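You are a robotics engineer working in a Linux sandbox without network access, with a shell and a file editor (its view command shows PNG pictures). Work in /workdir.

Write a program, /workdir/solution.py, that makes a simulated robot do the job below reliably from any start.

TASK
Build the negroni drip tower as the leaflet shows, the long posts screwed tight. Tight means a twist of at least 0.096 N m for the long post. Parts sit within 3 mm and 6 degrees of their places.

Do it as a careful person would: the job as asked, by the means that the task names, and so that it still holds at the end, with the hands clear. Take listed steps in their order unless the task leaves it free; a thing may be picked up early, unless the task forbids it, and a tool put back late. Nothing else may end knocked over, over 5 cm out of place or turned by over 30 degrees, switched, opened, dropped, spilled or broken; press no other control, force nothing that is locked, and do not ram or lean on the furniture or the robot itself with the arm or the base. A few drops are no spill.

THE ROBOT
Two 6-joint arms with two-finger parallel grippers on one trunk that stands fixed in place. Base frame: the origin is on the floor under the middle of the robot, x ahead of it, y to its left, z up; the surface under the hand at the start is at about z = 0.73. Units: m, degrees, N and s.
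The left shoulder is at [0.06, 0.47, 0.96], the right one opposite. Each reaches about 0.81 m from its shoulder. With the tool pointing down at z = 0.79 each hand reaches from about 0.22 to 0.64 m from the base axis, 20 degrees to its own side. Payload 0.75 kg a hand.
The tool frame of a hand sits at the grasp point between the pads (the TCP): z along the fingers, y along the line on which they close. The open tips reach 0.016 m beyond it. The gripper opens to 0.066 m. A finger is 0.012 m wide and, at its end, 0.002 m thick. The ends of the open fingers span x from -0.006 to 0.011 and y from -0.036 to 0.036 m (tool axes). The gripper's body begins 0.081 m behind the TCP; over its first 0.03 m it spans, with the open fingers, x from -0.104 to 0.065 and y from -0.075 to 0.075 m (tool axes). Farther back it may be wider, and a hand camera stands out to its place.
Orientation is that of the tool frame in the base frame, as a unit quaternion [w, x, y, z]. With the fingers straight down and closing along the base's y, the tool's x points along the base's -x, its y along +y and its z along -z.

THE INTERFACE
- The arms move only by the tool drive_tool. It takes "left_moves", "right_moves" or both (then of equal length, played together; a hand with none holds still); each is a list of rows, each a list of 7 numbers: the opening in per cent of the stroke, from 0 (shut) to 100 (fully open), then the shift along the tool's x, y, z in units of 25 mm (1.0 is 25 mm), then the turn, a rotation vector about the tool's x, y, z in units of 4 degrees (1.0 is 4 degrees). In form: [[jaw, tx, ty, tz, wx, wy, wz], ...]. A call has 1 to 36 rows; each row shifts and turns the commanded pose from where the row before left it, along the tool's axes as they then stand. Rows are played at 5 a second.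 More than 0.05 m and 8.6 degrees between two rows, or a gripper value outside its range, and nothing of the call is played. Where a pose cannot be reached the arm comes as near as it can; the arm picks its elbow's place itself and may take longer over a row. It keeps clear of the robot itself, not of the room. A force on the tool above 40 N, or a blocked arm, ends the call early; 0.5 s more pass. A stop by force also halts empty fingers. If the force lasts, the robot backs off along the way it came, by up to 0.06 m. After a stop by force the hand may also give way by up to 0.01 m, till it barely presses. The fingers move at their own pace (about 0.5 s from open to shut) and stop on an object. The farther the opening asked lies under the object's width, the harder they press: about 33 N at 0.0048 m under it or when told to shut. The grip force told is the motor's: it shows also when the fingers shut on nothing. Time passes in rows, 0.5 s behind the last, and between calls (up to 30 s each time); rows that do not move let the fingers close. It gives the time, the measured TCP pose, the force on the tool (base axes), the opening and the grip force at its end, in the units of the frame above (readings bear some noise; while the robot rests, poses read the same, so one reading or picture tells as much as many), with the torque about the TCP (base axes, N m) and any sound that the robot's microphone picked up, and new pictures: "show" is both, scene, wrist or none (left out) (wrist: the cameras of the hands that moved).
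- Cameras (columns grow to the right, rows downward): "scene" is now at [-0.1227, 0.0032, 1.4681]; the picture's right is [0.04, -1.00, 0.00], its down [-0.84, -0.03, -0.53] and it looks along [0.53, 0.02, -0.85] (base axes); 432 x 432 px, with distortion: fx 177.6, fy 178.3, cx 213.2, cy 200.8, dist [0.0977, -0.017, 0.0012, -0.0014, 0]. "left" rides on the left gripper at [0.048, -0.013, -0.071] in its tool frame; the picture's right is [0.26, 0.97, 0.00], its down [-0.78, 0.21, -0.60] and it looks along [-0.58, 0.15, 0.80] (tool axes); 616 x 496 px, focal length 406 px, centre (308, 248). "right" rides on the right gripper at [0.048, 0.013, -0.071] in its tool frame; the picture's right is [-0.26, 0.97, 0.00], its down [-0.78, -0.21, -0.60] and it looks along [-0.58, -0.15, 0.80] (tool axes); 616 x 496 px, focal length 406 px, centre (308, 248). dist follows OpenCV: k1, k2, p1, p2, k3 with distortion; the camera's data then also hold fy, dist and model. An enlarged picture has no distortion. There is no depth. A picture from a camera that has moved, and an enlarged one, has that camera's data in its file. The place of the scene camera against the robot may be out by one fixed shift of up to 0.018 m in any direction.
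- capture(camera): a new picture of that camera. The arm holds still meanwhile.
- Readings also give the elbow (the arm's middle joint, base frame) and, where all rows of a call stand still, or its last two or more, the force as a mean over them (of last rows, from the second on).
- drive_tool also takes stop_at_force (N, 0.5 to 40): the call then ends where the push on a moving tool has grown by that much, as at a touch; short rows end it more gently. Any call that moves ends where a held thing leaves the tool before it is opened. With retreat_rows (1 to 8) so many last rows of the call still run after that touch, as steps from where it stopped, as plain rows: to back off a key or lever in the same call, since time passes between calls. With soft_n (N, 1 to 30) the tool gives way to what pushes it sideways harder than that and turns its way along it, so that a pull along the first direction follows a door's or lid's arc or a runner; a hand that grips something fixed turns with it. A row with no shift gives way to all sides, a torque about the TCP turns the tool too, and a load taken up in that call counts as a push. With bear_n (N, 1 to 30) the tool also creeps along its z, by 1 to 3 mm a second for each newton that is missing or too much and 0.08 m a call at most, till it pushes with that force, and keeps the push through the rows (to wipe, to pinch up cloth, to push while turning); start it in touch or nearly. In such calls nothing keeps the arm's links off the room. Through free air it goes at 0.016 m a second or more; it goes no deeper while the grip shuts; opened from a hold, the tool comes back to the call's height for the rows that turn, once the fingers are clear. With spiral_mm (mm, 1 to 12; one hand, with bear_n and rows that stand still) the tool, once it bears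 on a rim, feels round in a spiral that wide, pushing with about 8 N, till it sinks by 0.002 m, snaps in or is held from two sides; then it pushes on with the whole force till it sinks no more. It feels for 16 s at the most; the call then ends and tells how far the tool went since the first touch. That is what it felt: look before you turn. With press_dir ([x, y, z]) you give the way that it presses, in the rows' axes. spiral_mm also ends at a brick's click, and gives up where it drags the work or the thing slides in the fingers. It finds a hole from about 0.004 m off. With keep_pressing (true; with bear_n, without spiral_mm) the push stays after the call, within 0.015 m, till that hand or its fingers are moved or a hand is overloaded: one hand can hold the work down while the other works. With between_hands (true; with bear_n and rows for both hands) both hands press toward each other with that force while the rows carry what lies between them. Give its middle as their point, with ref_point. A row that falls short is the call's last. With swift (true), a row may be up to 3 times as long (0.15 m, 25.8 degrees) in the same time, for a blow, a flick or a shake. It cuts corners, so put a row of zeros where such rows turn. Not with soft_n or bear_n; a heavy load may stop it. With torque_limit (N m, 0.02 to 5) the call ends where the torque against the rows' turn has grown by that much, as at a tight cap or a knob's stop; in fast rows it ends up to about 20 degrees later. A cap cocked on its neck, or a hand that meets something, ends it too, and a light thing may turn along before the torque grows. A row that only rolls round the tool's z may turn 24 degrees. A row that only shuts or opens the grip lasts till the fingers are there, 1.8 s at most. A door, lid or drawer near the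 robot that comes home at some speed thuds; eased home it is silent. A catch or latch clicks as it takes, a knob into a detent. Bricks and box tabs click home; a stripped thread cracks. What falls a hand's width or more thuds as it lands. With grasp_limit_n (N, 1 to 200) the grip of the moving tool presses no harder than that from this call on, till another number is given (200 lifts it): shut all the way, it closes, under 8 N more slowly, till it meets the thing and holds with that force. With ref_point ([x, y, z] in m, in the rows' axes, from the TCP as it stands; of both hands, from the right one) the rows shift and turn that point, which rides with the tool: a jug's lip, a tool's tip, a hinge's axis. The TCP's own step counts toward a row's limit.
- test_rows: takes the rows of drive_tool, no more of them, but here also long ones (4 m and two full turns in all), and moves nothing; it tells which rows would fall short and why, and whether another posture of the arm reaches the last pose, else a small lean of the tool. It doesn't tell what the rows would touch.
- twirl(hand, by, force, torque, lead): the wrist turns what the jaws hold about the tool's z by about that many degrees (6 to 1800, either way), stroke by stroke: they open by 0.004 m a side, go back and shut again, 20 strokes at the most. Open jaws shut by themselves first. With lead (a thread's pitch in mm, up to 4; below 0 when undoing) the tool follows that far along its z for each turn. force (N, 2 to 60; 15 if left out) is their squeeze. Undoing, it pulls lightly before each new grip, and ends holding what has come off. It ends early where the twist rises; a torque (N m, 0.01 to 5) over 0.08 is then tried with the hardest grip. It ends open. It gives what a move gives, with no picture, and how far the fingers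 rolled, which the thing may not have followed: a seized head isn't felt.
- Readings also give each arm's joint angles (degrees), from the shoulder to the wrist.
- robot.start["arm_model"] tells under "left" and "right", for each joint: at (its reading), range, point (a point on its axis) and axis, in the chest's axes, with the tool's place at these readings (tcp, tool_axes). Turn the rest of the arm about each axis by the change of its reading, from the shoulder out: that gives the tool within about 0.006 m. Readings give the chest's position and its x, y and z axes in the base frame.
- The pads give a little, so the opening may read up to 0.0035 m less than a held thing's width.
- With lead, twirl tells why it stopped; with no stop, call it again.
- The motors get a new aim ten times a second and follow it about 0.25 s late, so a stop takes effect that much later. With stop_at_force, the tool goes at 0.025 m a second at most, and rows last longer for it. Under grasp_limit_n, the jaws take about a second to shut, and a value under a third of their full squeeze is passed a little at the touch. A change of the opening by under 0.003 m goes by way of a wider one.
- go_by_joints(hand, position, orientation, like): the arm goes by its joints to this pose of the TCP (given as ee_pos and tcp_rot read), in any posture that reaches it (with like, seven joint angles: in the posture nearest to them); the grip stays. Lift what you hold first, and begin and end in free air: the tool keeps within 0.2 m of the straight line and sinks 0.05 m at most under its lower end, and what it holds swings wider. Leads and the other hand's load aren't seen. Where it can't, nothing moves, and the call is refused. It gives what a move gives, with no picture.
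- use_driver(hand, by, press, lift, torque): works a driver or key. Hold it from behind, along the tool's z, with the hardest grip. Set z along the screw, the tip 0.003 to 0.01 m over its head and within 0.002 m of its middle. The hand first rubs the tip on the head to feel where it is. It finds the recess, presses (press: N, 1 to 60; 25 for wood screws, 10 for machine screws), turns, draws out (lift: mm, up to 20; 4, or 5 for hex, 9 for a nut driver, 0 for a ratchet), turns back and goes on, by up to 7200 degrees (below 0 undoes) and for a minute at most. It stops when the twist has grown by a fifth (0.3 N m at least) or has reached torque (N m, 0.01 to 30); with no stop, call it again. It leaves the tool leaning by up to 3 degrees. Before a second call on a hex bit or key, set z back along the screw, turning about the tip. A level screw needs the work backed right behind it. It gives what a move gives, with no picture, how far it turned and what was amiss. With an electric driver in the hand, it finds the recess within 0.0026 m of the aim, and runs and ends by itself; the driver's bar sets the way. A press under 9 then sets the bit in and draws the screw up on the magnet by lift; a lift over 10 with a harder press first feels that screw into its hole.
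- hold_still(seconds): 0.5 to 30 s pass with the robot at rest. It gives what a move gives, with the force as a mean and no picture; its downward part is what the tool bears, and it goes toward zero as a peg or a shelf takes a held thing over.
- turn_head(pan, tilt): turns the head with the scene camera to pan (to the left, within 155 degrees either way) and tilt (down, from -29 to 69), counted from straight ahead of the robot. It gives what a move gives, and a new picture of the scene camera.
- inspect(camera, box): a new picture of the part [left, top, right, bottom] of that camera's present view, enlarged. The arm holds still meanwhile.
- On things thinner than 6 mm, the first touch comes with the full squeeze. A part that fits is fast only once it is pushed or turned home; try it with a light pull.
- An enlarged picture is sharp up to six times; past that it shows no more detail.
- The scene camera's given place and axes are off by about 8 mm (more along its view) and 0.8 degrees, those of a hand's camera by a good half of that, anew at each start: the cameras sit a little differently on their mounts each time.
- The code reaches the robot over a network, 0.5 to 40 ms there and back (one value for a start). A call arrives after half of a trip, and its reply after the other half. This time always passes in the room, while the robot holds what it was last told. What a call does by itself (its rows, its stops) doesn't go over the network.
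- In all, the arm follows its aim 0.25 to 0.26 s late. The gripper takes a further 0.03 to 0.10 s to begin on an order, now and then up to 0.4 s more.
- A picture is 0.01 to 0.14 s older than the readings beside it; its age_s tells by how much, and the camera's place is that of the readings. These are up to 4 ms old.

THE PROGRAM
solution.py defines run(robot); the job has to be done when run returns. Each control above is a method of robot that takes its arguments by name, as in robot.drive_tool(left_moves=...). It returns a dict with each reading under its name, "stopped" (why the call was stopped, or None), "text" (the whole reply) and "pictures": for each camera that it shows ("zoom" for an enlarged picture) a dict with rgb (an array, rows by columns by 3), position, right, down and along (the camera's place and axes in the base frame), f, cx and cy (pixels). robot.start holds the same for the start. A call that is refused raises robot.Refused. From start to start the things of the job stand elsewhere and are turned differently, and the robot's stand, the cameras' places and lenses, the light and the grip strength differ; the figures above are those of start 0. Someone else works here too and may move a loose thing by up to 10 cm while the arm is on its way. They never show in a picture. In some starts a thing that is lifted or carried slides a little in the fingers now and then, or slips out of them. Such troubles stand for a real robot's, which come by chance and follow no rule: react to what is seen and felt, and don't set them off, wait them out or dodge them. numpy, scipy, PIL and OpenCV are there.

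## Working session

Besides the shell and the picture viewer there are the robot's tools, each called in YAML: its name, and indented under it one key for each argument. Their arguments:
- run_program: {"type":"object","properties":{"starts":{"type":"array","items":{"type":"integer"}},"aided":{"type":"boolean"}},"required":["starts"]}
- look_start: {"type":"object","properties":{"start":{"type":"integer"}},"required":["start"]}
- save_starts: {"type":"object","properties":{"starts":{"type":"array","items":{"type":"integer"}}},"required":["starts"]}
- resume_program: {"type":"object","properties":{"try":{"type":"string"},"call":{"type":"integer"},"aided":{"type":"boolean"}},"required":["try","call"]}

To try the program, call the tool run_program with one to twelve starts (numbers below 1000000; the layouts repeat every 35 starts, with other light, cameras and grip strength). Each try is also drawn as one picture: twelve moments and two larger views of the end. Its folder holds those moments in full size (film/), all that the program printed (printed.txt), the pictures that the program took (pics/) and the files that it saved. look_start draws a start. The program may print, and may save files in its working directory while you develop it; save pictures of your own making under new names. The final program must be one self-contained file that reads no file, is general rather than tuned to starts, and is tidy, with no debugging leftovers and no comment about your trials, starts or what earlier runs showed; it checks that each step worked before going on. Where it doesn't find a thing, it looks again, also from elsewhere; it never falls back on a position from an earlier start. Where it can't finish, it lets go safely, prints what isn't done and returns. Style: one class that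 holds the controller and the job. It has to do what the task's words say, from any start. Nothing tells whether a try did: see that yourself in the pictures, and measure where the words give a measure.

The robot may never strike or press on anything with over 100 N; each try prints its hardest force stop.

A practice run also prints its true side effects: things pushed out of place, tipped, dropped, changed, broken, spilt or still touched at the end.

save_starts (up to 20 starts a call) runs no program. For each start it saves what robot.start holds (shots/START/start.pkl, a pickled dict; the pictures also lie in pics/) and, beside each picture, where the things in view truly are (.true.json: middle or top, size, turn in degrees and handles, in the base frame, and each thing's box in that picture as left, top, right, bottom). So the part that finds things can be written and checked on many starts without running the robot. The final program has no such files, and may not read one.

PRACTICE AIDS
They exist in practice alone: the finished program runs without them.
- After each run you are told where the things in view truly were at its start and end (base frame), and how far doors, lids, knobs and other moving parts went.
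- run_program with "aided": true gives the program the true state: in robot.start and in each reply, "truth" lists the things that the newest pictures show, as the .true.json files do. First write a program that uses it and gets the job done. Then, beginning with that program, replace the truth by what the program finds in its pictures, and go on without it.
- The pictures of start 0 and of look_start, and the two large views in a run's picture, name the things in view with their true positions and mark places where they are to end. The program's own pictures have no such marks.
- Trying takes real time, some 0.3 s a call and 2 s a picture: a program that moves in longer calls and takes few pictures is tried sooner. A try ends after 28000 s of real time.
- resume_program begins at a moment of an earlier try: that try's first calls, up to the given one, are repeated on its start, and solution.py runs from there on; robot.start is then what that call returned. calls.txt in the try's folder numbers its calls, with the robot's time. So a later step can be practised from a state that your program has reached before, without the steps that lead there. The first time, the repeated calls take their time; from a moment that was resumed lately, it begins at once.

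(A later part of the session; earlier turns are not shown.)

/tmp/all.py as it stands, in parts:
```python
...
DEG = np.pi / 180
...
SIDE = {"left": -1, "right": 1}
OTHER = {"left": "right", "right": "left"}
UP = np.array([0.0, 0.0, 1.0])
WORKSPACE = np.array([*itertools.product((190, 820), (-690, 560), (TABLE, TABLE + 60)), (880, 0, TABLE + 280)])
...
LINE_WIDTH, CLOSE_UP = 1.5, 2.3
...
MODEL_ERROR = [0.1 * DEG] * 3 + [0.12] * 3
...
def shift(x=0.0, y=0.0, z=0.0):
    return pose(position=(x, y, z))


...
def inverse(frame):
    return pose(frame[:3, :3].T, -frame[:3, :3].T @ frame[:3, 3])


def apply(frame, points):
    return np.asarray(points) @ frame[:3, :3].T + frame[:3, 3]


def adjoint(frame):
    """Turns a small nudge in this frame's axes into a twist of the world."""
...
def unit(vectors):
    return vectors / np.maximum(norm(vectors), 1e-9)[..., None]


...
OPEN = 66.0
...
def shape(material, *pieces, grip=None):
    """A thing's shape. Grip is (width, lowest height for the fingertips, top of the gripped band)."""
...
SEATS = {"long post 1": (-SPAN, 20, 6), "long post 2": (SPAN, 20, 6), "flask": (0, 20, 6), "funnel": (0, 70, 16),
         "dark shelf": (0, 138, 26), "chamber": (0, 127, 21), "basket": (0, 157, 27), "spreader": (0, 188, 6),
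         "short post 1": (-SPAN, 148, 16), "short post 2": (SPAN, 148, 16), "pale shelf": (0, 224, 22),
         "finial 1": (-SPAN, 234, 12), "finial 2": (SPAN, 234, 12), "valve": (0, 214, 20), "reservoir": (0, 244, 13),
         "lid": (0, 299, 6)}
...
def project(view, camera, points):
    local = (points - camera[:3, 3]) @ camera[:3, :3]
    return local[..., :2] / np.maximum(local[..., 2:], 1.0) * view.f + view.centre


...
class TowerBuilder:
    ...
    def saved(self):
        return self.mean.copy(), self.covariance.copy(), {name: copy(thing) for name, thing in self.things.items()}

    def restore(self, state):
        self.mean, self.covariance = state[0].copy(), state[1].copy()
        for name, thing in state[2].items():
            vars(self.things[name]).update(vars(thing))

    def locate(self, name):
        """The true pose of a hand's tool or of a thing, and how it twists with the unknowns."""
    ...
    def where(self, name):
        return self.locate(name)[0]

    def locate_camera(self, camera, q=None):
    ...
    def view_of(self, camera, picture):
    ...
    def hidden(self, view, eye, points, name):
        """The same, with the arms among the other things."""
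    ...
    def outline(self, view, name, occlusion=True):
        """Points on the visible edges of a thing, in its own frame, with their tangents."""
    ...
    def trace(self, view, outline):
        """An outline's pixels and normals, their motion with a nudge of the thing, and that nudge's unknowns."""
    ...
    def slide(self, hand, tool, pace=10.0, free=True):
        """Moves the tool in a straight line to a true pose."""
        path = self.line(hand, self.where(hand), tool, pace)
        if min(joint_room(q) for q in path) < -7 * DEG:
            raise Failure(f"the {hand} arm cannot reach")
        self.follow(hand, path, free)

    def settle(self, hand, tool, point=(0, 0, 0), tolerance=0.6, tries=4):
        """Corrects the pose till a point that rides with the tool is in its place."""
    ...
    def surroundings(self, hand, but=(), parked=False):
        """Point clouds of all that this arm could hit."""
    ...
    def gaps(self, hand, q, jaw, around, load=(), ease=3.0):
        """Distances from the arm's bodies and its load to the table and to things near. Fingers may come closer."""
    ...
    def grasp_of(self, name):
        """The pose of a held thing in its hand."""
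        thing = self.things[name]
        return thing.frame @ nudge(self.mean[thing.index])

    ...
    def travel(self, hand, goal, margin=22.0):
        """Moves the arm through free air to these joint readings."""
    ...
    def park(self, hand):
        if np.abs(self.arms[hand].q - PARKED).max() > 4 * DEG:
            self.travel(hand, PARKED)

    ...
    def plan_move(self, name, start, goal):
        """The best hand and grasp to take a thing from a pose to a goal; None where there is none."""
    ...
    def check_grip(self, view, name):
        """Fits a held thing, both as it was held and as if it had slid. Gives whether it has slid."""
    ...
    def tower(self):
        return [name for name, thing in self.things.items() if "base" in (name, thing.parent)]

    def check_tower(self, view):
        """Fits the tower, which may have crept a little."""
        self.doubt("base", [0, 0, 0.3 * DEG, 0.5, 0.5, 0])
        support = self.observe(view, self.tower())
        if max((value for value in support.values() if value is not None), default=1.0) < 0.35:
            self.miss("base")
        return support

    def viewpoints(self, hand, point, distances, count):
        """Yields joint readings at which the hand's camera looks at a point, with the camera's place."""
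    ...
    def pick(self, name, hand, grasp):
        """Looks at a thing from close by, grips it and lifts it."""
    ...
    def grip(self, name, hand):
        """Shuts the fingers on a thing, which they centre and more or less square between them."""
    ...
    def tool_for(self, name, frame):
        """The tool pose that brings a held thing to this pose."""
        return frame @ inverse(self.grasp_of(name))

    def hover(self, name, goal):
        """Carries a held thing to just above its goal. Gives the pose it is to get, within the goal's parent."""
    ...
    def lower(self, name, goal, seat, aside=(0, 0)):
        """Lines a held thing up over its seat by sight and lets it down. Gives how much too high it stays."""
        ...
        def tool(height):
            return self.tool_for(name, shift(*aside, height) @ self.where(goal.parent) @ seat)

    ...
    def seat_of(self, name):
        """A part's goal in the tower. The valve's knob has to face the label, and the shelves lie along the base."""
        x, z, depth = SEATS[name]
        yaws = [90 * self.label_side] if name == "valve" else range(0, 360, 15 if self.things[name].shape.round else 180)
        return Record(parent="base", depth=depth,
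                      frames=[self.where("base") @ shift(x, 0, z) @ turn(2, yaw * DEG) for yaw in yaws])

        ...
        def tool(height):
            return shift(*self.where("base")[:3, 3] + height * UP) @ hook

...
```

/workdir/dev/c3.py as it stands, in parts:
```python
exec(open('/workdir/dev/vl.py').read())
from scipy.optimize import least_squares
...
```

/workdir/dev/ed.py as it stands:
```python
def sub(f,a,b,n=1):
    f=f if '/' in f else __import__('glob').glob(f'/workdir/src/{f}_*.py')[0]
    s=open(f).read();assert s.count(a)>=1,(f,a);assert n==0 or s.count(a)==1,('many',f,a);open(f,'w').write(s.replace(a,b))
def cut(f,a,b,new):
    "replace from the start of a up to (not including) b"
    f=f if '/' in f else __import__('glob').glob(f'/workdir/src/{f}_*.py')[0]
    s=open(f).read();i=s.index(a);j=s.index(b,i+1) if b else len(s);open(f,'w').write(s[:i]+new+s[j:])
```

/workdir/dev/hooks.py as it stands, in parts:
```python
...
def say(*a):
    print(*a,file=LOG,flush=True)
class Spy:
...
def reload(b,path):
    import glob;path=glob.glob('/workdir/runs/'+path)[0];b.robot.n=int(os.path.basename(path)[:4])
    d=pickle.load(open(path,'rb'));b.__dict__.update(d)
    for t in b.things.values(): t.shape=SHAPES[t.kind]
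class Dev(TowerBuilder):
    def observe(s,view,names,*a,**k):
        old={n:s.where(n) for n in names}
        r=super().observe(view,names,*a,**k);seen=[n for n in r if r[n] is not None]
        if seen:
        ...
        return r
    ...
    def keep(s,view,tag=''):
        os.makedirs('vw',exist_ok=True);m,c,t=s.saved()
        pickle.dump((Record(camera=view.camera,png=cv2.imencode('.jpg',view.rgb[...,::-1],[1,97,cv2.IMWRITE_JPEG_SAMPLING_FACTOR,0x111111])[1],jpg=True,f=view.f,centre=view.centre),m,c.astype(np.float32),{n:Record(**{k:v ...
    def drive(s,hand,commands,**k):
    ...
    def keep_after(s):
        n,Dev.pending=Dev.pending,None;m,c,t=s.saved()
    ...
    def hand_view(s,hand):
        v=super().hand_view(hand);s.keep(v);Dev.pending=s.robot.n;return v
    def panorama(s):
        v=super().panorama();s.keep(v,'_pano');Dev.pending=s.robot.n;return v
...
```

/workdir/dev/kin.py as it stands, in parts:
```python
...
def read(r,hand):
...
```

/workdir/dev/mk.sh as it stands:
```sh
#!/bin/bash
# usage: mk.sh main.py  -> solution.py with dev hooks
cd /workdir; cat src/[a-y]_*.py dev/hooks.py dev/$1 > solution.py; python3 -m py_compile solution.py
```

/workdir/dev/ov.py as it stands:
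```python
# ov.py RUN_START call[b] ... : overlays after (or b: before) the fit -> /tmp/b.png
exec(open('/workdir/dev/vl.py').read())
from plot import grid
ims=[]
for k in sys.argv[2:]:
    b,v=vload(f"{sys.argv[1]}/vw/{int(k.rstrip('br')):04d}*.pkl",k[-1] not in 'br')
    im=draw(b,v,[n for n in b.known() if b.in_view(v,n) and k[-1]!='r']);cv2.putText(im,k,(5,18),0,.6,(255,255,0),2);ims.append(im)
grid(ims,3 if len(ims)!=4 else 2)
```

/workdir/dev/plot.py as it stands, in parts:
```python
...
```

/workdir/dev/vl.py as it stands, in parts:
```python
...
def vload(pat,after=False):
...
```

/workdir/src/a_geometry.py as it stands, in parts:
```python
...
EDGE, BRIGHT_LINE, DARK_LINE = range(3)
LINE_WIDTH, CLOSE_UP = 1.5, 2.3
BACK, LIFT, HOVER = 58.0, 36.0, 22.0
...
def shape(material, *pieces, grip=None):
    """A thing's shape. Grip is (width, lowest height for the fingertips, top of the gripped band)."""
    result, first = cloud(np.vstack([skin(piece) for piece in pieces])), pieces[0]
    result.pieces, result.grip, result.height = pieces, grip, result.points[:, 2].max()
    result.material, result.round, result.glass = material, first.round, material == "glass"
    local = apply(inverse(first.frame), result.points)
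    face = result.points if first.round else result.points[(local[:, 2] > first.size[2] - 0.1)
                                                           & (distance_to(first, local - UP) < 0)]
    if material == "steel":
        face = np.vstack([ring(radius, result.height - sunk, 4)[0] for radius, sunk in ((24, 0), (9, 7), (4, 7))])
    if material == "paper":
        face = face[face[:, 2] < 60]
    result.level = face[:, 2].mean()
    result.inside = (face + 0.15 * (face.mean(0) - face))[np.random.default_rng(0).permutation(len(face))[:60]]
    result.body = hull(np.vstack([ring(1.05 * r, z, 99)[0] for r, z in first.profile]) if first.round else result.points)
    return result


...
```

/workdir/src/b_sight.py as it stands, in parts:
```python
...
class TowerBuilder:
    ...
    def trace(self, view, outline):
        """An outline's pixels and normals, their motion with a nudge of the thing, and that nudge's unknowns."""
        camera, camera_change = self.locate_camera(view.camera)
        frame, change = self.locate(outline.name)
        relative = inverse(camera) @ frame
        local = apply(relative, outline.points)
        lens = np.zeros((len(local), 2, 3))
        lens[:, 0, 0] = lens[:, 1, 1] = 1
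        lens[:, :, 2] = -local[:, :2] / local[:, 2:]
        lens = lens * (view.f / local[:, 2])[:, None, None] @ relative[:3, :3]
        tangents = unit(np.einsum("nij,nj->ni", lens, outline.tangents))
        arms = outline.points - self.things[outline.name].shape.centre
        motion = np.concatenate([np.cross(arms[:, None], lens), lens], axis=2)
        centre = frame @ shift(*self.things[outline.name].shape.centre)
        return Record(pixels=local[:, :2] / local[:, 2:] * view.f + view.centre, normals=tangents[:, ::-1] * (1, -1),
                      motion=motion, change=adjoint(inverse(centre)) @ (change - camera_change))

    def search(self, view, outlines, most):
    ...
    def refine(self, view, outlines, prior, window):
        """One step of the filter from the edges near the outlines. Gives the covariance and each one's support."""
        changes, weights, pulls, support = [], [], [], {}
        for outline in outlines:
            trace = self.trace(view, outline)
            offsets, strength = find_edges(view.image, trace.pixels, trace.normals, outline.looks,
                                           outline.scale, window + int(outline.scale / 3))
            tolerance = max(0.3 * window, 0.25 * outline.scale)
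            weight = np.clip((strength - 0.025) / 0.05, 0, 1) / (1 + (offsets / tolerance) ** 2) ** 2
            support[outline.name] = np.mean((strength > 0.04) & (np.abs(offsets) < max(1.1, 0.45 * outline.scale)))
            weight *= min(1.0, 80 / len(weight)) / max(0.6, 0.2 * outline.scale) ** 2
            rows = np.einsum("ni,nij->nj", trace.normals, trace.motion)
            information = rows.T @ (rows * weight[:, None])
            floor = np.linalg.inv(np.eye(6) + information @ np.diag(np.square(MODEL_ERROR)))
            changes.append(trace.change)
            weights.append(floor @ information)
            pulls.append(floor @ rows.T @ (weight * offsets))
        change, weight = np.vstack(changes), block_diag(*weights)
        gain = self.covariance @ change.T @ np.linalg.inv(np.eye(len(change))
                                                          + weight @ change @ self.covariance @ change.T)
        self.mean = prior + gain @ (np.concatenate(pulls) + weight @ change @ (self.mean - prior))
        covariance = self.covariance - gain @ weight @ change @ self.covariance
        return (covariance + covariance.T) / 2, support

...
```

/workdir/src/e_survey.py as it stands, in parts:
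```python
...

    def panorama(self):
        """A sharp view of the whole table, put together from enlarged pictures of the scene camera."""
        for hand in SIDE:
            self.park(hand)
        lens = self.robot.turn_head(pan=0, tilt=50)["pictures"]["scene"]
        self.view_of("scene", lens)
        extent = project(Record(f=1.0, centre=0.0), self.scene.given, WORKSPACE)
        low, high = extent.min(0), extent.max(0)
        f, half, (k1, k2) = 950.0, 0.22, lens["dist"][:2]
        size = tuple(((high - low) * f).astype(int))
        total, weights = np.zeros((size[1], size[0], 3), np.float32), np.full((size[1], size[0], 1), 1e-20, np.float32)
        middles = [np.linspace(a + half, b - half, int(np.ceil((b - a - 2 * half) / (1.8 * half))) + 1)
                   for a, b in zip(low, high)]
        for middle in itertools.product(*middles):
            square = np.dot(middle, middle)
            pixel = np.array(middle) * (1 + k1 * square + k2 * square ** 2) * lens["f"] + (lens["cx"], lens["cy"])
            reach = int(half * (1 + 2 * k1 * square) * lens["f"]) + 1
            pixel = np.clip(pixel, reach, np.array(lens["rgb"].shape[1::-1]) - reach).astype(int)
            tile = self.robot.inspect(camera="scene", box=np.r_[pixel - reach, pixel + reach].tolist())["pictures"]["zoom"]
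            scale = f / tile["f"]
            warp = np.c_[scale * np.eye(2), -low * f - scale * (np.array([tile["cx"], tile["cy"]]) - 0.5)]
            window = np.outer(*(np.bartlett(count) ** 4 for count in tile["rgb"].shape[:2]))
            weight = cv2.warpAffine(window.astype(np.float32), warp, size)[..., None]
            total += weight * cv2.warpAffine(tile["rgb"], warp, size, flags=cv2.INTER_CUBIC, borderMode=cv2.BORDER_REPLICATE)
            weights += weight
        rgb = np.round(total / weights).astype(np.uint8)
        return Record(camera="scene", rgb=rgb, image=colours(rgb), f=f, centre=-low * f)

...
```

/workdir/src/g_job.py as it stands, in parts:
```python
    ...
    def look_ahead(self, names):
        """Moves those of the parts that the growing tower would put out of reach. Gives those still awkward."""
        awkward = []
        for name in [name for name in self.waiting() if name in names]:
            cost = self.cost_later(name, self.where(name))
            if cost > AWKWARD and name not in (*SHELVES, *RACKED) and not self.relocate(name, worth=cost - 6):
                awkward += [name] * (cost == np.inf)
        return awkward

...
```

View /tmp/b.png

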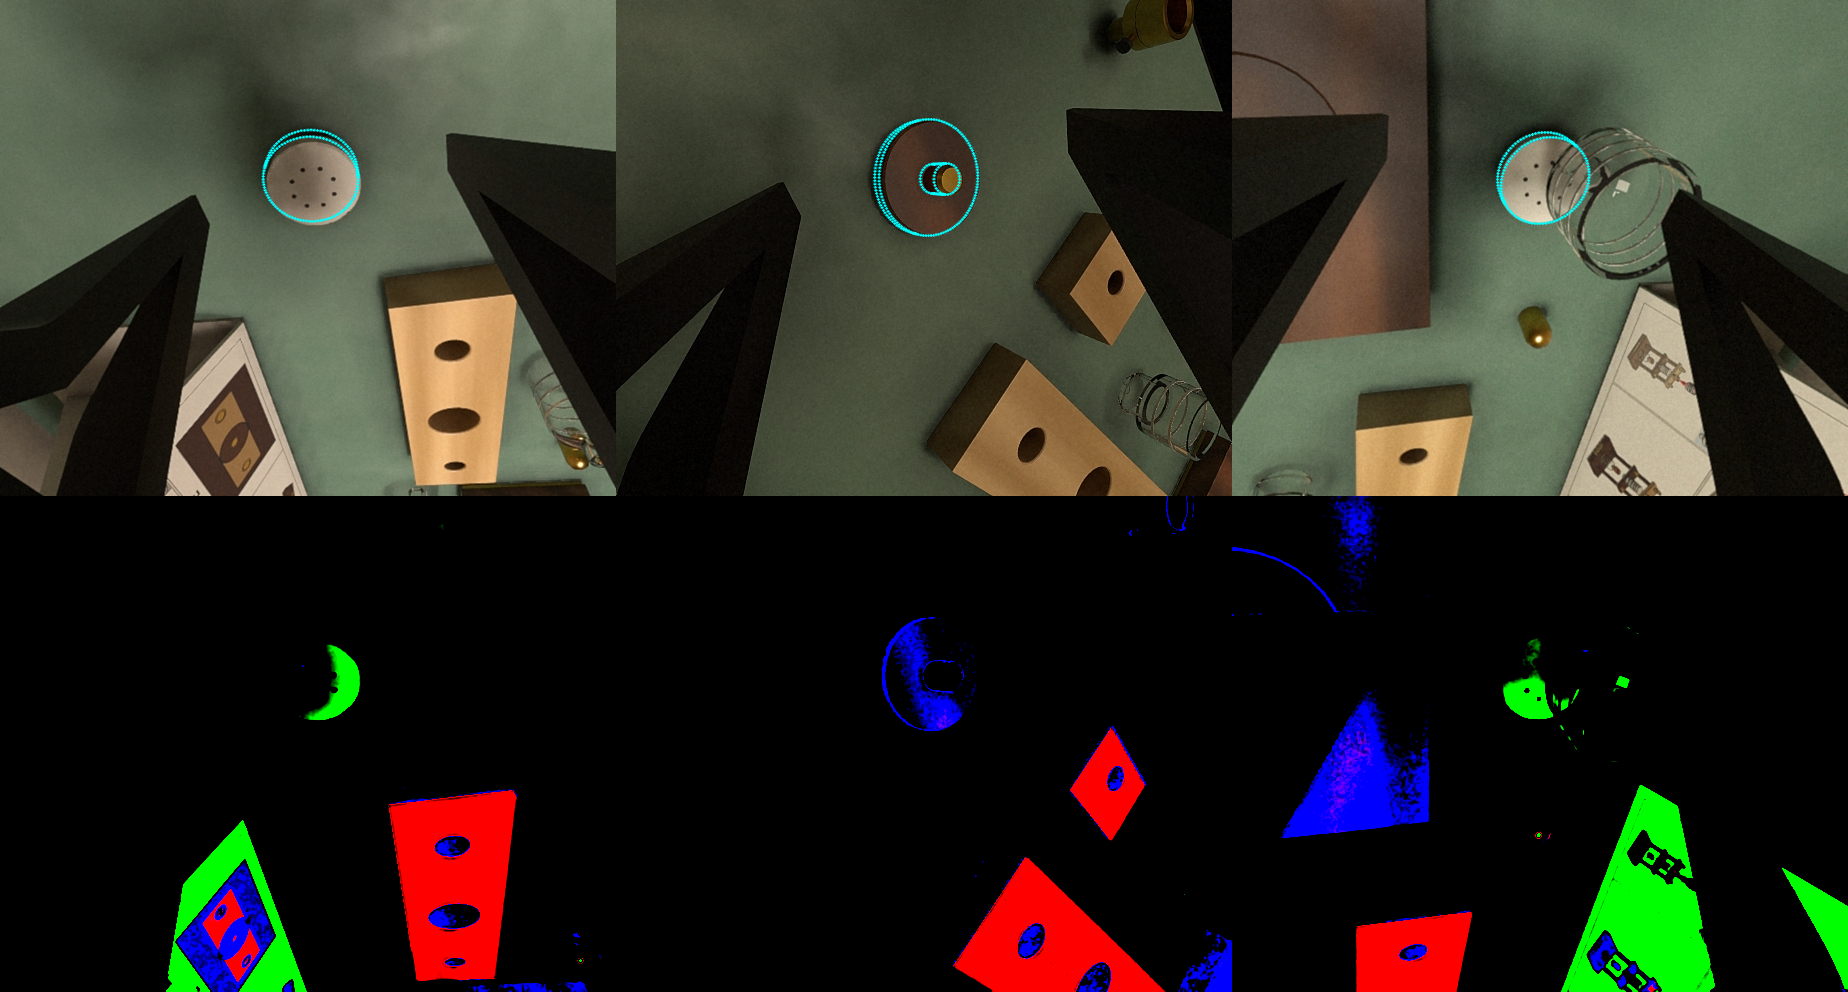

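```bash
cd /workdir && sed -n '/^install\[.short post 2.\] call 564/,/lower 604/p' runs/024_start0/log.txt | cut -c1-175; ls runs/024_start0/vw | grep -v after | tr '\n' ' ' | grep -o "05[6-9][0-9]" | tr '\n' ' '
```

```text
install['short post 2'] call 564 t=1180.7 cpu=122
  go 565 l 29 q [ 17  41  74   8  35 -11] err [-1.68  0.47 -3.13] 0.30 F [-10.4   3.    2.6] gap 35.6
  see 566 left shortpost2:0.90/0.3
  see 566 left rack:0.98/0.0
  go 567 l 3 q [ 17  45  70   8  34 -11] err [0.43 1.98 0.12] 0.33 F [-10.3   3.9   0.9] gap 35.6
  go 568 l 5 q [ 17  52  64   8  34 -10] err [-0.37  0.82 -0.33] 0.62 F [-12.6   4.8   2.3] gap 35.6
  go 569 l 1 q [ 17  52  64   8  34 -10] err [ 0.43  0.42 -0.07] 0.31 F [-8.6  3.   2.7] gap 35.6
  go 571 l 6 q [ 17  49  63   8  38 -10] err [-1.43  0.4  -5.17] 0.63 F [ 0.8 -0.5 -6.4] gap 19.6
  held left tilt 30 gap 19.6
  see 572 left shortpost2:0.97/0.3
  go 574 l 44 q [ 63   1 115 -26  44  57] err [ 0.9  -0.75 -2.09] 0.61 F [ 3.2 -6.9 -2.6] gap 19.6
  see 575 left shortpost2:1.00/0.0
  see 575 left darkshelf:0.56/0.7 chamber:0.78/0.7 basket:0.61/0.7 spreader:0.58/0.6
  go 576 l 2 q [ 63   2 115 -28  42  58] err [0.17 0.27 0.74] 0.36 F [ 0.8 -0.6  3.5] gap 19.6
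  see 577 left shortpost2:0.96/0.0
  see 577 left darkshelf:0.57/0.3 chamber:0.79/0.3 basket:0.79/0.3 spreader:0.77/0.4
  go 578 l 2 q [ 63   2 116 -28  41  59] err [-0.18  0.28  0.59] 0.36 F [ 0.6 -1.1  2.6] gap 19.6
  go 579 l 1 q [ 63   3 116 -29  41  59] err [-0.42 -0.36 -1.31] 0.33 F [-0.1 -0.2  2.6] gap 19.6
  go 580 l 1 q [ 63   3 116 -29  41  60] err [-0.66 -0.58 -0.31] 0.44 F [-0.1 -0.7  2.6] gap 19.6
  go 581 l 1 q [ 63   3 116 -29  41  60] err [-0.98 -0.4  -0.12] 0.40 F [ 0.4 -1.   2.3] gap 19.6
  go 582 l 1 q [ 63   3 116 -29  40  60] err [-1.19 -0.4  -0.42] 0.40 F [ 0.8 -1.5  3. ] gap 19.6
  go 583 l 3 q [ 63   4 117 -30  39  61] err [ 1.13 -0.62  3.55] 0.73 F [ 0.1 -0.8  8.2] gap 19.6
  see 584 left shortpost2:0.76/0.0
  see 584 left shortpost2:0.98/1.9
  slid 584 short post 2 [-0.1 0.0 42.2 y30 t145.4]
  lower 584 short post 2 13.5
  go 585 l 2 q [ 63   2 115 -28  42  58] err [ 1.62  2.27 -0.17] 0.68 F [ 0.5 -0.1 -6.7] gap 19.6
  see 586 left shortpost2:0.98/0.1
  see 586 left darkshelf:0.58/0.3 chamber:0.76/0.3 basket:0.78/0.3 spreader:0.60/0.2
  go 587 l 2 q [ 64   1 118 -33  40  64] err [ 1.4   0.33 -0.06] 0.23 F [ 3.6 -7.6 -1.2] gap 19.6
  see 588 left shortpost2:0.98/0.0
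  see 588 left darkshelf:0.52/0.3 chamber:0.77/0.2 basket:0.78/0.3 spreader:0.57/0.3
  go 589 l 2 q [ 64   2 118 -34  39  65] err [-0.41  0.01 -0.55] 0.31 F [ 0.9 -1.4  2.8] gap 19.6
  go 590 l 1 q [ 64   2 119 -34  38  65] err [ 0.45 -0.42 -0.07] 0.27 F [-0.5  0.   2.2] gap 19.6
  go 591 l 1 q [ 64   2 119 -34  38  66] err [ 0.31 -0.64  0.82] 0.45 F [-1.  -1.4  2.4] gap 19.6
  go 592 l 1 q [ 64   2 119 -35  38  66] err [ 0.59 -0.26  0.22] 0.54 F [-1.1 -0.6  3.8] gap 19.6
  go 593 l 1 q [ 64   2 119 -35  38  66] err [0.88 1.13 0.01] 0.44 F [-2.4  5.9 -2.4] gap 19.6
  go 594 l 3 q [ 64   3 120 -36  37  68] err [ 1.88 -0.49  3.67] 0.69 F [-0.7  1.3  7.8] gap 19.6
  see 595 left shortpost2:0.69/0.0
  see 595 left shortpost2:1.00/2.1
  slid 595 short post 2 [0.7 0.5 42.0 y30 t141.5]
  lower 595 short post 2 13.8
  go 596 l 2 q [ 64   1 118 -33  39  64] err [0.14 1.48 0.66] 0.41 F [-0.1 -1.  -5.1] gap 19.6
  see 597 left shortpost2:0.99/0.1
  see 597 left darkshelf:0.60/0.2 chamber:0.71/0.2 basket:0.72/0.2 spreader:0.60/0.2
  go 598 l 3 q [ 65   0 120 -41  37  72] err [0.36 0.36 0.73] 0.41 F [ 4.  -7.  -0.7] gap 19.6
  see 599 left shortpost2:0.99/0.1
  see 599 left darkshelf:0.63/0.1 chamber:0.70/0.1 basket:0.71/0.1 spreader:0.63/0.1
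  go 600 l 2 q [ 65   1 121 -42  36  73] err [ 0.9  -0.12  0.13] 0.39 F [ 0.1 -1.   2.8] gap 19.6
  go 601 l 1 q [ 65   1 121 -42  36  74] err [ 0.55 -0.16 -0.38] 0.43 F [ 0.6 -1.   3.3] gap 19.6
  go 602 l 1 q [ 65   1 121 -42  36  74] err [0.01 0.02 0.31] 0.43 F [ 0.5 -0.4  2.4] gap 19.6
  go 603 l 4 q [ 65   3 122 -44  35  77] err [ 1.76 -1.23  4.94] 0.79 F [-0.3  0.9  8.9] gap 19.6
  see 604 left shortpost2:0.61/0.0
  see 604 left shortpost2:0.99/2.8
  slid 604 short post 2 [1.3 0.7 41.7 y30 t137.0]
  lower 604 short post 2 15.0
0561 0564 0566 0572 0575 0577 0584 0586 0588 0595 0597 0599 
```

```bash
cd /workdir && OMP_NUM_THREADS=1 python3 dev/ov.py 024_start0 575 577 584 575r 577r 584r
```

```text
(no output)
```

View /tmp/b.png

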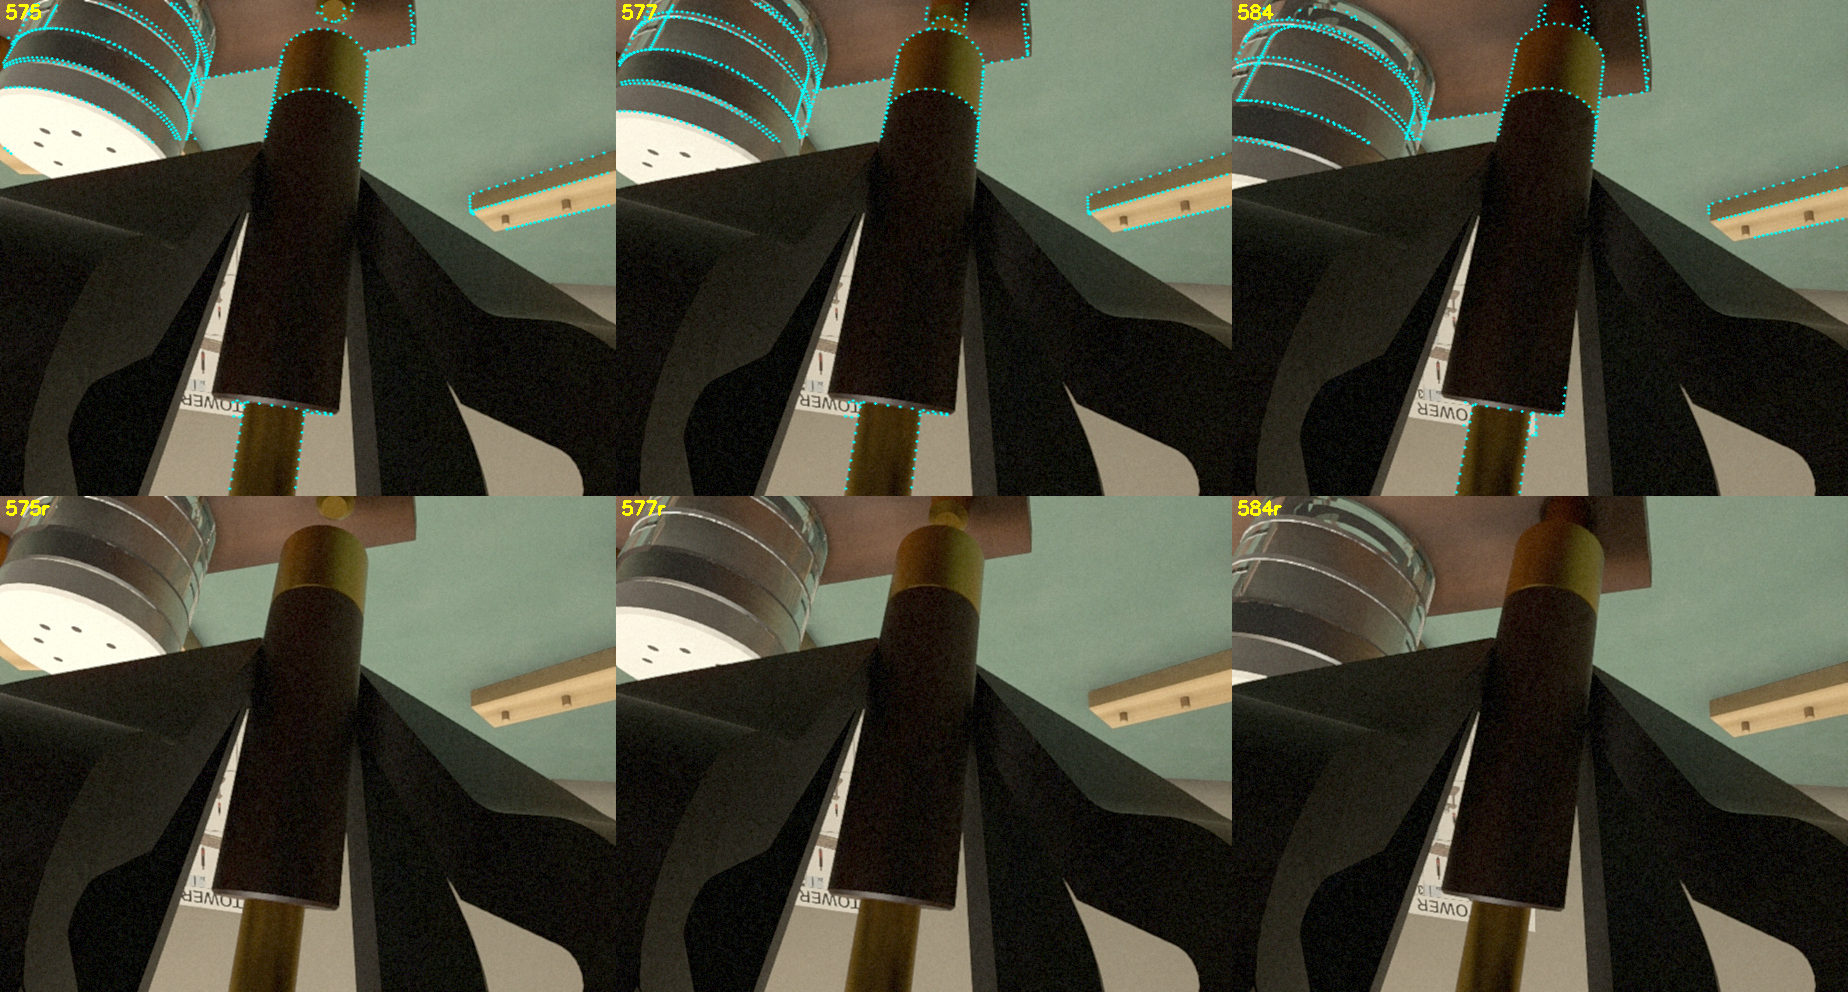

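```bash
cd /workdir && for r in 024_start3 024_start0; do grep -B5 "^  lower.*short post 1\|^  lower.*short post 2 0\|^  lower.*finial . -*0.[0-9]$" runs/$r/log.txt | grep "^  go\|lower" | cut -c1-120; done; grep -h "^  lower" runs/02[24]*/log.txt | grep -v "chamber [12][0-9]" | awk '{print $3,$4,$NF}' | sort | awk '{k=$1" "($2~/^[a-z]/?$2:""); a[k]=a[k]" "$NF} END{for(k in a) print k":"a[k]}' | cut -c1-200
```

```text
  go 103 l 30 q [ 2 35 97 -3 47 -2] err [-0.8  -0.9   0.92] 0.35 F [0.9 0.6 3.2] gap 16.4
  go 105 l 3 q [ 2 36 97 -3 45 -2] err [-2.03 -0.91 -1.32] 0.16 F [-2.1 -0.4  2.1] gap 16.4
  go 106 l 5 q [ 2 38 97 -3 43 -2] err [ 0.64 -0.68  2.74] 0.35 F [-6.1  0.   8.9] gap 16.4
  lower 107 finial 1 -0.2
  go 525 l 1 q [65 30 72 -5 67  5] err [ 1.18 -0.17 -0.02] 0.21 F [ 3.6 -9.1 -0.8] gap 19.5
  go 526 l 1 q [65 30 72 -5 67  5] err [-0.31  0.42 -1.32] 0.17 F [ 5.  -9.8 -1.2] gap 19.5
  go 527 l 3 q [65 30 73 -6 65  5] err [ 0.04 -0.63 -3.12] 0.28 F [ 0.1 -1.4  2.6] gap 19.5
  go 528 l 4 q [65 31 75 -6 63  5] err [ 0.71 -1.3   3.89] 0.28 F [-0.5  0.3 14.4] gap 19.5
  lower 529 short post 1 0.9
  go 550 l 1 q [50 39 56 -3 85 35] err [ 0.46 -0.61 -0.2 ] 0.21 F [ 11.  -11.3   1.4] gap 19.5
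  go 551 l 1 q [50 39 56 -3 85 35] err [ 0.26 -0.32 -0.91] 0.21 F [  9.6 -11.3   0. ] gap 19.5
  go 552 l 3 q [50 39 58 -3 84 35] err [ 0.15 -0.78 -1.81] 0.42 F [ 0.5 -1.2  2.1] gap 19.5
  go 553 l 4 q [50 39 59 -3 81 35] err [ 0.35 -0.99  3.96] 0.23 F [ 1.7 -3.4 14.7] gap 19.5
  lower 554 short post 2 0.9
  go 601 l 1 q [ 63  29  62   2  79 -27] err [ 1.08  0.8  -1.12] 0.34 F [-0.7 -0.5  4.1] gap 16.7
  go 602 l 1 q [ 63  29  62   2  78 -27] err [ 0.58 -0.41 -2.92] 0.28 F [-5.2  9.8 -3.4] gap 16.7
  go 603 l 2 q [ 63  29  64   2  77 -28] err [ 0.9  -1.41  0.08] 0.46 F [  6.1 -12.3   2.1] gap 16.7
  go 604 l 4 q [ 63  29  65   2  75 -28] err [ 1.22 -2.02  2.79] 0.71 F [-2.7  5.7  4.1] gap 16.7
  lower 605 finial 1 -0.2
  go 629 r 1 q [56 39 50  5 58 -6] err [-0.55  0.74  0.68] 0.36 F [2.1 3.5 1.8] gap 17.0
  go 630 r 1 q [56 39 50  5 58 -6] err [-0.55  0.74  1.09] 0.32 F [-5.7 -6.1 -2.3] gap 17.0
  go 631 r 4 q [56 39 51  5 57 -6] err [-0.96 -0.67 -1.91] 0.24 F [-0.9 -1.5  2.3] gap 17.0
  go 632 r 3 q [56 39 53  5 55 -7] err [1.12 1.02 2.91] 0.78 F [5.1 7.7 8.1] gap 17.0
  lower 633 finial 2 -0.0
  go 558 l 1 q [ 59  25  81   7  54 -11] err [ 0.12 -0.11 -0.35] 0.14 F [ 1.5 -1.9  3. ] gap 19.6
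  go 559 l 4 q [ 59  25  82   7  52 -11] err [ 0.04 -0.23  0.87] 0.22 F [ 1.1 -0.8  2.7] gap 19.6
  go 560 l 5 q [ 59  26  83   7  50 -11] err [ 0.33 -0.95  3.8 ] 0.61 F [ 0.  -2.1  8.6] gap 19.6
  lower 561 short post 1 0.7
lid : -1.4
spreader : -0.2 -0.5 1.0
chamber : -0.1 -0.5 -0.8 -0.9 -0.9 -0.9 -1.0 -1.0 -1.1 -1.1 -1.2 -1.3 -1.3 0.3 0.5 0.7 1.0 2.3 2.3 2.3 2.3 2.3 2.3 2.3 2.3 2.4 2.4 2.4 2.4 2.4 2.4 2.4 2.4 2.4 2.4 2.4 2.4 2.5 2.5 2.5 2.5 2.5 2.5 2.5 2
reservoir : -0.1 -1.0 0.6
short post: -1.0 0.5 0.7 0.9 0.9 1.0 13.3 13.5 13.5 13.8 14.4 14.7 15.0 15.7 17.1 17.4 17.6 17.7
dark shelf: -0.0 -0.1 0.1 0.6 24.2
pale shelf: 0.6 1.2
valve : 2.1
finial : -0.2 -0.2 -0.2 -0.8 -0.8 -0.0 -1.0 -1.2 -1.4 -1.9 0.3
basket : -0.2 -1.3 -1.4 -2.2 0.0 0.5
long post: -0.2 -0.8 -2.9 0.2 0.3 0.4 0.5 0.5 1.0 1.0 1.1 1.1 2.2 3.3 5.4 7.9
funnel : -0.1 -0.5 -1.1 -1.3 0.0 1.7 1.8 1.9
flask : -0.1 -1.1 0.1 0.6 0.6 0.7 1.7 2.0 2.5 5.0
```

```bash
cd /workdir && cat > /tmp/t.py <<'E'
exec(open('/workdir/dev/vl.py').read())
def rep(run,calls,n):
  for c in calls:
    try: b,v=vload(f'{run}/vw/{c:04d}.pkl',True)
    except Exception as e: continue
    if b.things[n].parent not in SIDE: continue
    seat=b.where('base')@shift(SEATS[n][0],0,SEATS[n][1]);T=b.where(n);tool=b.where(b.things[n].parent)
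    x=unit(tool[:3,0]*(1,1,0));y=np.cross(UP,x);d=T[:3,3]-seat[:3,3]
    print(c,'tip x %.1f y %.1f z %.1f'%(d@x,d@y,d[2]),'lean x %.1f y %.1f'%(T[:3,2]@x/DEG,T[:3,2]@y/DEG),'in hand',b.grasp_of(n)[:3,3])
rep('024_start0',range(570,665),'short post 2')
print();rep('024_start0',range(550,563),'short post 1')
print();rep('024_start3',range(515,530),'short post 1')
print();rep('024_start3',range(540,556),'short post 2')
E
OMP_NUM_THREADS=1 python3 /tmp/t.py
```

```text
572 tip x -275.0 y -269.4 z -94.4 lean x -1.4 y -0.1 in hand [22.41 -0.12 35.61]
575 tip x -0.2 y 0.0 z 35.7 lean x -0.3 y -0.3 in hand [22.44 -0.11 35.6 ]
577 tip x 0.1 y -0.4 z 29.6 lean x 0.1 y -0.1 in hand [22.45 -0.11 35.6 ]
584 tip x 0.1 y -0.2 z 13.5 lean x -2.7 y 0.5 in hand [24.03  0.15 34.66]
586 tip x -1.2 y -3.1 z 32.3 lean x -2.3 y 1.1 in hand [23.92  0.16 34.7 ]
588 tip x -0.9 y -1.3 z 29.0 lean x -0.2 y 0.3 in hand [23.88  0.17 34.72]
595 tip x -0.2 y -0.3 z 13.8 lean x -3.7 y 0.1 in hand [25.48  0.37 33.38]
597 tip x 0.3 y -1.5 z 33.2 lean x -3.5 y 0.1 in hand [25.36  0.35 33.46]
599 tip x -0.7 y 0.7 z 29.6 lean x 0.1 y -0.2 in hand [25.32  0.35 33.49]
604 tip x -0.3 y 1.2 z 15.1 lean x -4.3 y 0.4 in hand [27.37  0.55 31.53]
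606 tip x -1.3 y 1.5 z 30.0 lean x -4.1 y 0.4 in hand [27.27  0.55 31.6 ]
608 tip x -0.1 y -2.0 z 27.9 lean x -0.2 y -0.2 in hand [27.23  0.55 31.62]
613 tip x -0.4 y -0.2 z 14.7 lean x -3.3 y -0.4 in hand [28.82  0.35 29.97]
615 tip x -0.1 y -0.7 z 31.1 lean x -3.6 y -0.7 in hand [28.76  0.35 30.01]
617 tip x 0.7 y -0.8 z 30.0 lean x -0.1 y -0.3 in hand [28.73  0.35 30.03]
624 tip x 0.4 y 1.1 z 15.6 lean x -1.9 y -0.1 in hand [29.57  0.43 28.95]
626 tip x 0.8 y 0.4 z 30.2 lean x -2.1 y -0.3 in hand [29.55  0.44 28.98]
628 tip x -1.4 y 0.5 z 29.1 lean x 0.2 y -0.6 in hand [29.52  0.45 29.01]
632 tip x -1.8 y 1.1 z 17.0 lean x -6.0 y -0.6 in hand [31.38  0.29 26.37]
634 tip x -1.6 y 0.4 z 30.9 lean x -6.2 y -0.9 in hand [31.35  0.3  26.39]
636 tip x 0.0 y -1.5 z 28.7 lean x 0.4 y -0.6 in hand [31.32  0.31 26.42]
643 tip x -0.9 y 0.4 z 17.6 lean x -4.2 y -0.3 in hand [32.63  0.35 23.75]
645 tip x -0.6 y 0.9 z 30.0 lean x -4.3 y -1.0 in hand [32.63  0.34 23.74]
647 tip x 0.1 y 1.5 z 30.1 lean x 0.1 y -0.7 in hand [32.62  0.34 23.77]
653 tip x -0.4 y 1.9 z 17.4 lean x -4.2 y -0.2 in hand [33.75  0.32 20.83]
655 tip x -1.1 y 3.2 z 28.5 lean x -4.5 y -0.8 in hand [33.74  0.31 20.84]
657 tip x -1.9 y -0.8 z 28.0 lean x -0.0 y -0.7 in hand [33.75  0.31 20.83]
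662 tip x -1.4 y 0.1 z 17.6 lean x -3.4 y -0.4 in hand [34.57  0.24 18.46]

552 tip x -256.6 y -359.2 z -92.1 lean x -0.9 y 0.3 in hand [18.45  0.13 39.89]
554 tip x 1.6 y 0.3 z 38.2 lean x 0.1 y -0.1 in hand [18.42  0.12 39.94]
556 tip x 0.7 y -0.7 z 30.3 lean x 0.1 y 0.2 in hand [18.41  0.12 39.96]

519 tip x 100.1 y -398.8 z -93.9 lean x -1.1 y -0.1 in hand [11.35 -0.16 39.57]
521 tip x -1.0 y -2.6 z 35.7 lean x 0.1 y 0.3 in hand [11.35 -0.14 39.56]
523 tip x -1.4 y -2.2 z 28.3 lean x -0.2 y 0.2 in hand [11.38 -0.14 39.56]

542 tip x -105.5 y -200.1 z -91.2 lean x 0.3 y 0.2 in hand [ 2.03 -0.16 38.92]
544 tip x -1.2 y -0.3 z 36.2 lean x 0.2 y -0.2 in hand [ 2.04 -0.17 38.82]
546 tip x -0.0 y -0.1 z 25.8 lean x 0.1 y -0.1 in hand [ 2.09 -0.17 38.78]
```

```bash
cd /workdir && cat > /tmp/e.py <<'E'
exec(open('/workdir/dev/ed.py').read())
# size error -> depth floor
sub('a','''    result.material, result.round, result.glass = material, first.round, material == "glass"
''','''    result.material, result.round, result.glass = material, first.round, material == "glass"
    result.size_error = 0.2 / (grip[0] if grip else 2 * result.radius)
''')
sub('b','''        return Record(pixels=local[:, :2] / local[:, 2:] * view.f + view.centre, normals=tangents[:, ::-1] * (1, -1),
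                      motion=motion, change=adjoint(inverse(centre)) @ (change - camera_change))''','''        return Record(pixels=local[:, :2] / local[:, 2:] * view.f + view.centre, normals=tangents[:, ::-1] * (1, -1),
                      motion=motion, change=adjoint(inverse(centre)) @ (change - camera_change),
                      eye=apply(inverse(centre), camera[:3, 3]))''')
sub('b','''            floor = np.linalg.inv(np.eye(6) + information @ np.diag(np.square(MODEL_ERROR)))
''','''            depth_error = np.r_[0, 0, 0, trace.eye * self.things[outline.name].shape.size_error]
            floor = np.linalg.inv(np.eye(6) + information @ (np.diag(np.square(MODEL_ERROR)) + np.outer(depth_error, depth_error)))
''')
# enlarged scene views
cut('e','    def panorama(self):','            scale = f / tile["f"]','''    def enlarge(self, middle):
        """An enlarged picture of the scene camera about a sight line, given by its slopes to the right and down."""
        lens, square = self.scene.lens, np.dot(middle, middle)
        k1, k2 = lens["dist"][:2]
        pixel = np.array(middle) * (1 + k1 * square + k2 * square ** 2) * lens["f"] + (lens["cx"], lens["cy"])
        reach = int(TILE * (1 + 2 * k1 * square) * lens["f"]) + 1
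        pixel = np.clip(pixel, reach, np.array(lens["rgb"].shape[1::-1]) - reach).astype(int)
        return self.robot.inspect(camera="scene", box=np.r_[pixel - reach, pixel + reach].tolist())["pictures"]["zoom"]

    def scene_view(self, point):
        x, y, z = apply(inverse(self.locate_camera("scene")[0]), point)
        return self.view_of("scene", self.enlarge((x / z, y / z)))

    def panorama(self):
        """A sharp view of the whole table, put together from enlarged pictures of the scene camera."""
        for hand in SIDE:
            self.park(hand)
        self.scene.lens = self.robot.turn_head(pan=0, tilt=50)["pictures"]["scene"]
        self.view_of("scene", self.scene.lens)
        extent = project(Record(f=1.0, centre=0.0), self.scene.given, WORKSPACE)
        low, high, f = extent.min(0), extent.max(0), 950.0
        size = tuple(((high - low) * f).astype(int))
        total, weights = np.zeros((size[1], size[0], 3), np.float32), np.full((size[1], size[0], 1), 1e-20, np.float32)
        middles = [np.linspace(a + TILE, b - TILE, int(np.ceil((b - a - 2 * TILE) / (1.8 * TILE))) + 1)
                   for a, b in zip(low, high)]
        for middle in itertools.product(*middles):
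            tile = self.enlarge(middle)
''')
sub('a','LINE_WIDTH, CLOSE_UP = 1.5, 2.3','LINE_WIDTH, CLOSE_UP, TILE = 1.5, 2.3, 0.22')
sub('g','            awkward += [name] * (cost == np.inf)','            awkward += [name] if cost == np.inf else []')
sub('/workdir/dev/hooks.py','''    def panorama(s):''','''    def scene_view(s,point):
        if getattr(Dev,'pending',None): s.keep_after()
        v=super().scene_view(point);s.keep(v);Dev.pending=s.robot.n;return v
    def panorama(s):''')
sub('/workdir/dev/hooks.py','s.arms,s.scene,s.table_rays)','s.arms,Record(mount=s.scene.mount,given=s.scene.given),s.table_rays)')
E
python3 /tmp/e.py; cat > dev/x12.py <<'E'
def run(robot):
    b=Dev(Spy(robot));reload(b,'024_start0/st/0564_install.pkl');t0=time.time()
    b.scene.lens=b.robot.capture(camera='scene')['pictures']['scene']
    n='short post 2';goal=b.seat_of(n);plan=b.plan_move(n,b.where(n),goal);hand=plan.hand
    def tip(tag):
        seat=b.where('base')@shift(SEATS[n][0],0,SEATS[n][1]);T,ch=b.locate(n);tool=b.where(hand)
        x=unit(tool[:3,0]*(1,1,0));y=np.cross(UP,x);d=T[:3,3]-seat[:3,3]
        J=(adjoint(inverse(shift(*T[:3,3])))@(ch-b.locate('long post 2')[1]))[3:];C=J@b.covariance@J.T
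        say('TIP',tag,b.robot.n,'x %.2f y %.2f z %.2f'%(d@x,d@y,d[2]),'lean %.1f %.1f'%(T[:3,2]@x/DEG,T[:3,2]@y/DEG),'sd %.2f %.2f %.2f'%tuple(np.sqrt([x@C@x,y@C@y,C[2,2]])),'lp',b.grasp_of('long post 2')[:3,3])
    try:
        b.pick(n,hand,plan.grasp);seat=b.hover(n,goal)
        tool=lambda h: b.tool_for(n,shift(0,0,h)@b.where('base')@seat)
        for h in (13,5):
            v=b.hand_view(hand);b.check_grip(v,n);b.check_tower(v);tip('wrist');b.slide(hand,tool(16+h),pace=5)
        b.settle(hand,tool(21),b.grasp_of(n)[:3,3]);tip('before')
        st=b.saved()
        v=b.scene_view(b.where(n)[:3,3]);b.observe(v,[n,*b.tower()]);tip('scene');b.keep_after()
        b.restore(st)
        o=OTHER[hand];p=b.where(n)[:3,3];ar=b.surroundings(o);eye0=b.locate_camera(hand)[0][:3,3]
        for k in range(2):
          opts=sorted(((abs(unit((eye-p)*(1,1,0))@unit((eye0-p)*(1,1,0)))+unit(eye-p)[2]+3*b.hidden(Record(camera=o),eye,p+np.array([[0,0,5],[0,0,-8.],[0,0,15]]),n)[1].mean(),i,q) for i,(q,eye) in enumerate(b.viewpoints(o,p,(170,260),2500))))
          for c,_,q in opts:
            if b.gaps(o,q,OPEN,ar).min()>35: break
          b.travel(o,q,25);v=b.hand_view(o);b.observe(v,[n,*b.tower()]);tip('other %.2f'%c)
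        b.park(o)
        r=b.lower(n,goal,seat);tip('lowered')
    except Exception: say(traceback.format_exc());print(traceback.format_exc()[-400:])
E
dev/mk.sh x12.py; sed -n '562,567p' runs/024_start0/calls.txt | cut -c1-150
```

```text
562 1177.7 s drive_tool
563 1180.0 s drive_tool
564 1180.7 s drive_tool
565 1187.8 s drive_tool
566 1188.5 s drive_tool
567 1189.9 s drive_tool
```

resume_program:
  try: "024_start0"
  call: 564
  aided: true

```text
start 0: the program ran to its end; ended at 1249 s after 35 calls; force stops 0; side effects: tower short1 is still touched; picture: runs/025_start0/film.png
truly, at the start (base frame, m): tower base middle [0.473, 0.101, 0.743], turned -85.0 degrees; short post middle [0.631, 0.309, 0.801], turned -54.0 degrees; short post middle [0.666, 0.26, 0.801], turned -54.0 degrees; finial middle [0.61, -0.011, 0.743], turned -127.0 degrees; dark shelf middle [0.347, 0.346, 0.749], turned -74.0 degrees; pale shelf middle [0.443, 0.374, 0.749], turned -74.0 degrees; flask middle [0.365, -0.161, 0.763], turned -113.0 degrees; copper funnel middle [0.337, 0.087, 0.746], turned 45.0 degrees; infusion chamber middle [0.458, -0.154, 0.758], turned -106.0 degrees; peel basket middle [0.343, -0.08, 0.748], turned 8.0 degrees; drip spreader middle [0.593, 0.09, 0.738], turned -141.0 degrees; drip valve middle [0.317, -0.379, 0.751], turned 86.0 degrees; reservoir middle [0.61, 0.1, 0.775], turned -167.0 degrees; reservoir lid middle [0.469, -0.413, 0.743], turned 72.0 degrees; long post middle [0.562, 0.406, 0.815], turned 126.0 degrees; long post middle [0.597, 0.358, 0.815], turned 126.0 degrees
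truly, at the end (base frame, m): tower base middle [0.311, 0.062, 0.743], turned -84.0 degrees; short post middle [0.318, -0.003, 0.927], turned -116.0 degrees; short post middle [0.305, 0.125, 0.94], turned -71.0 degrees; finial middle [0.61, -0.011, 0.743], turned -127.0 degrees; dark shelf middle [0.311, 0.063, 0.873], turned -84.0 degrees; pale shelf middle [0.443, 0.374, 0.749], turned -74.0 degrees; flask middle [0.311, 0.063, 0.783], turned -65.0 degrees; copper funnel middle [0.311, 0.062, 0.816], turned 66.0 degrees; infusion chamber middle [0.31, 0.062, 0.886], turned -91.0 degrees; peel basket middle [0.311, 0.062, 0.905], turned -91.0 degrees; drip spreader middle [0.311, 0.062, 0.925], turned -165.0 degrees; drip valve middle [0.317, -0.379, 0.751], turned 86.0 degrees; reservoir middle [0.482, 0.584, 0.76], turned -16.0 degrees; reservoir lid middle [0.469, -0.413, 0.743], turned 72.0 degrees; long post middle [0.318, -0.003, 0.819], turned 68.0 degrees; long post middle [0.303, 0.128, 0.819], turned 79.0 degrees
```

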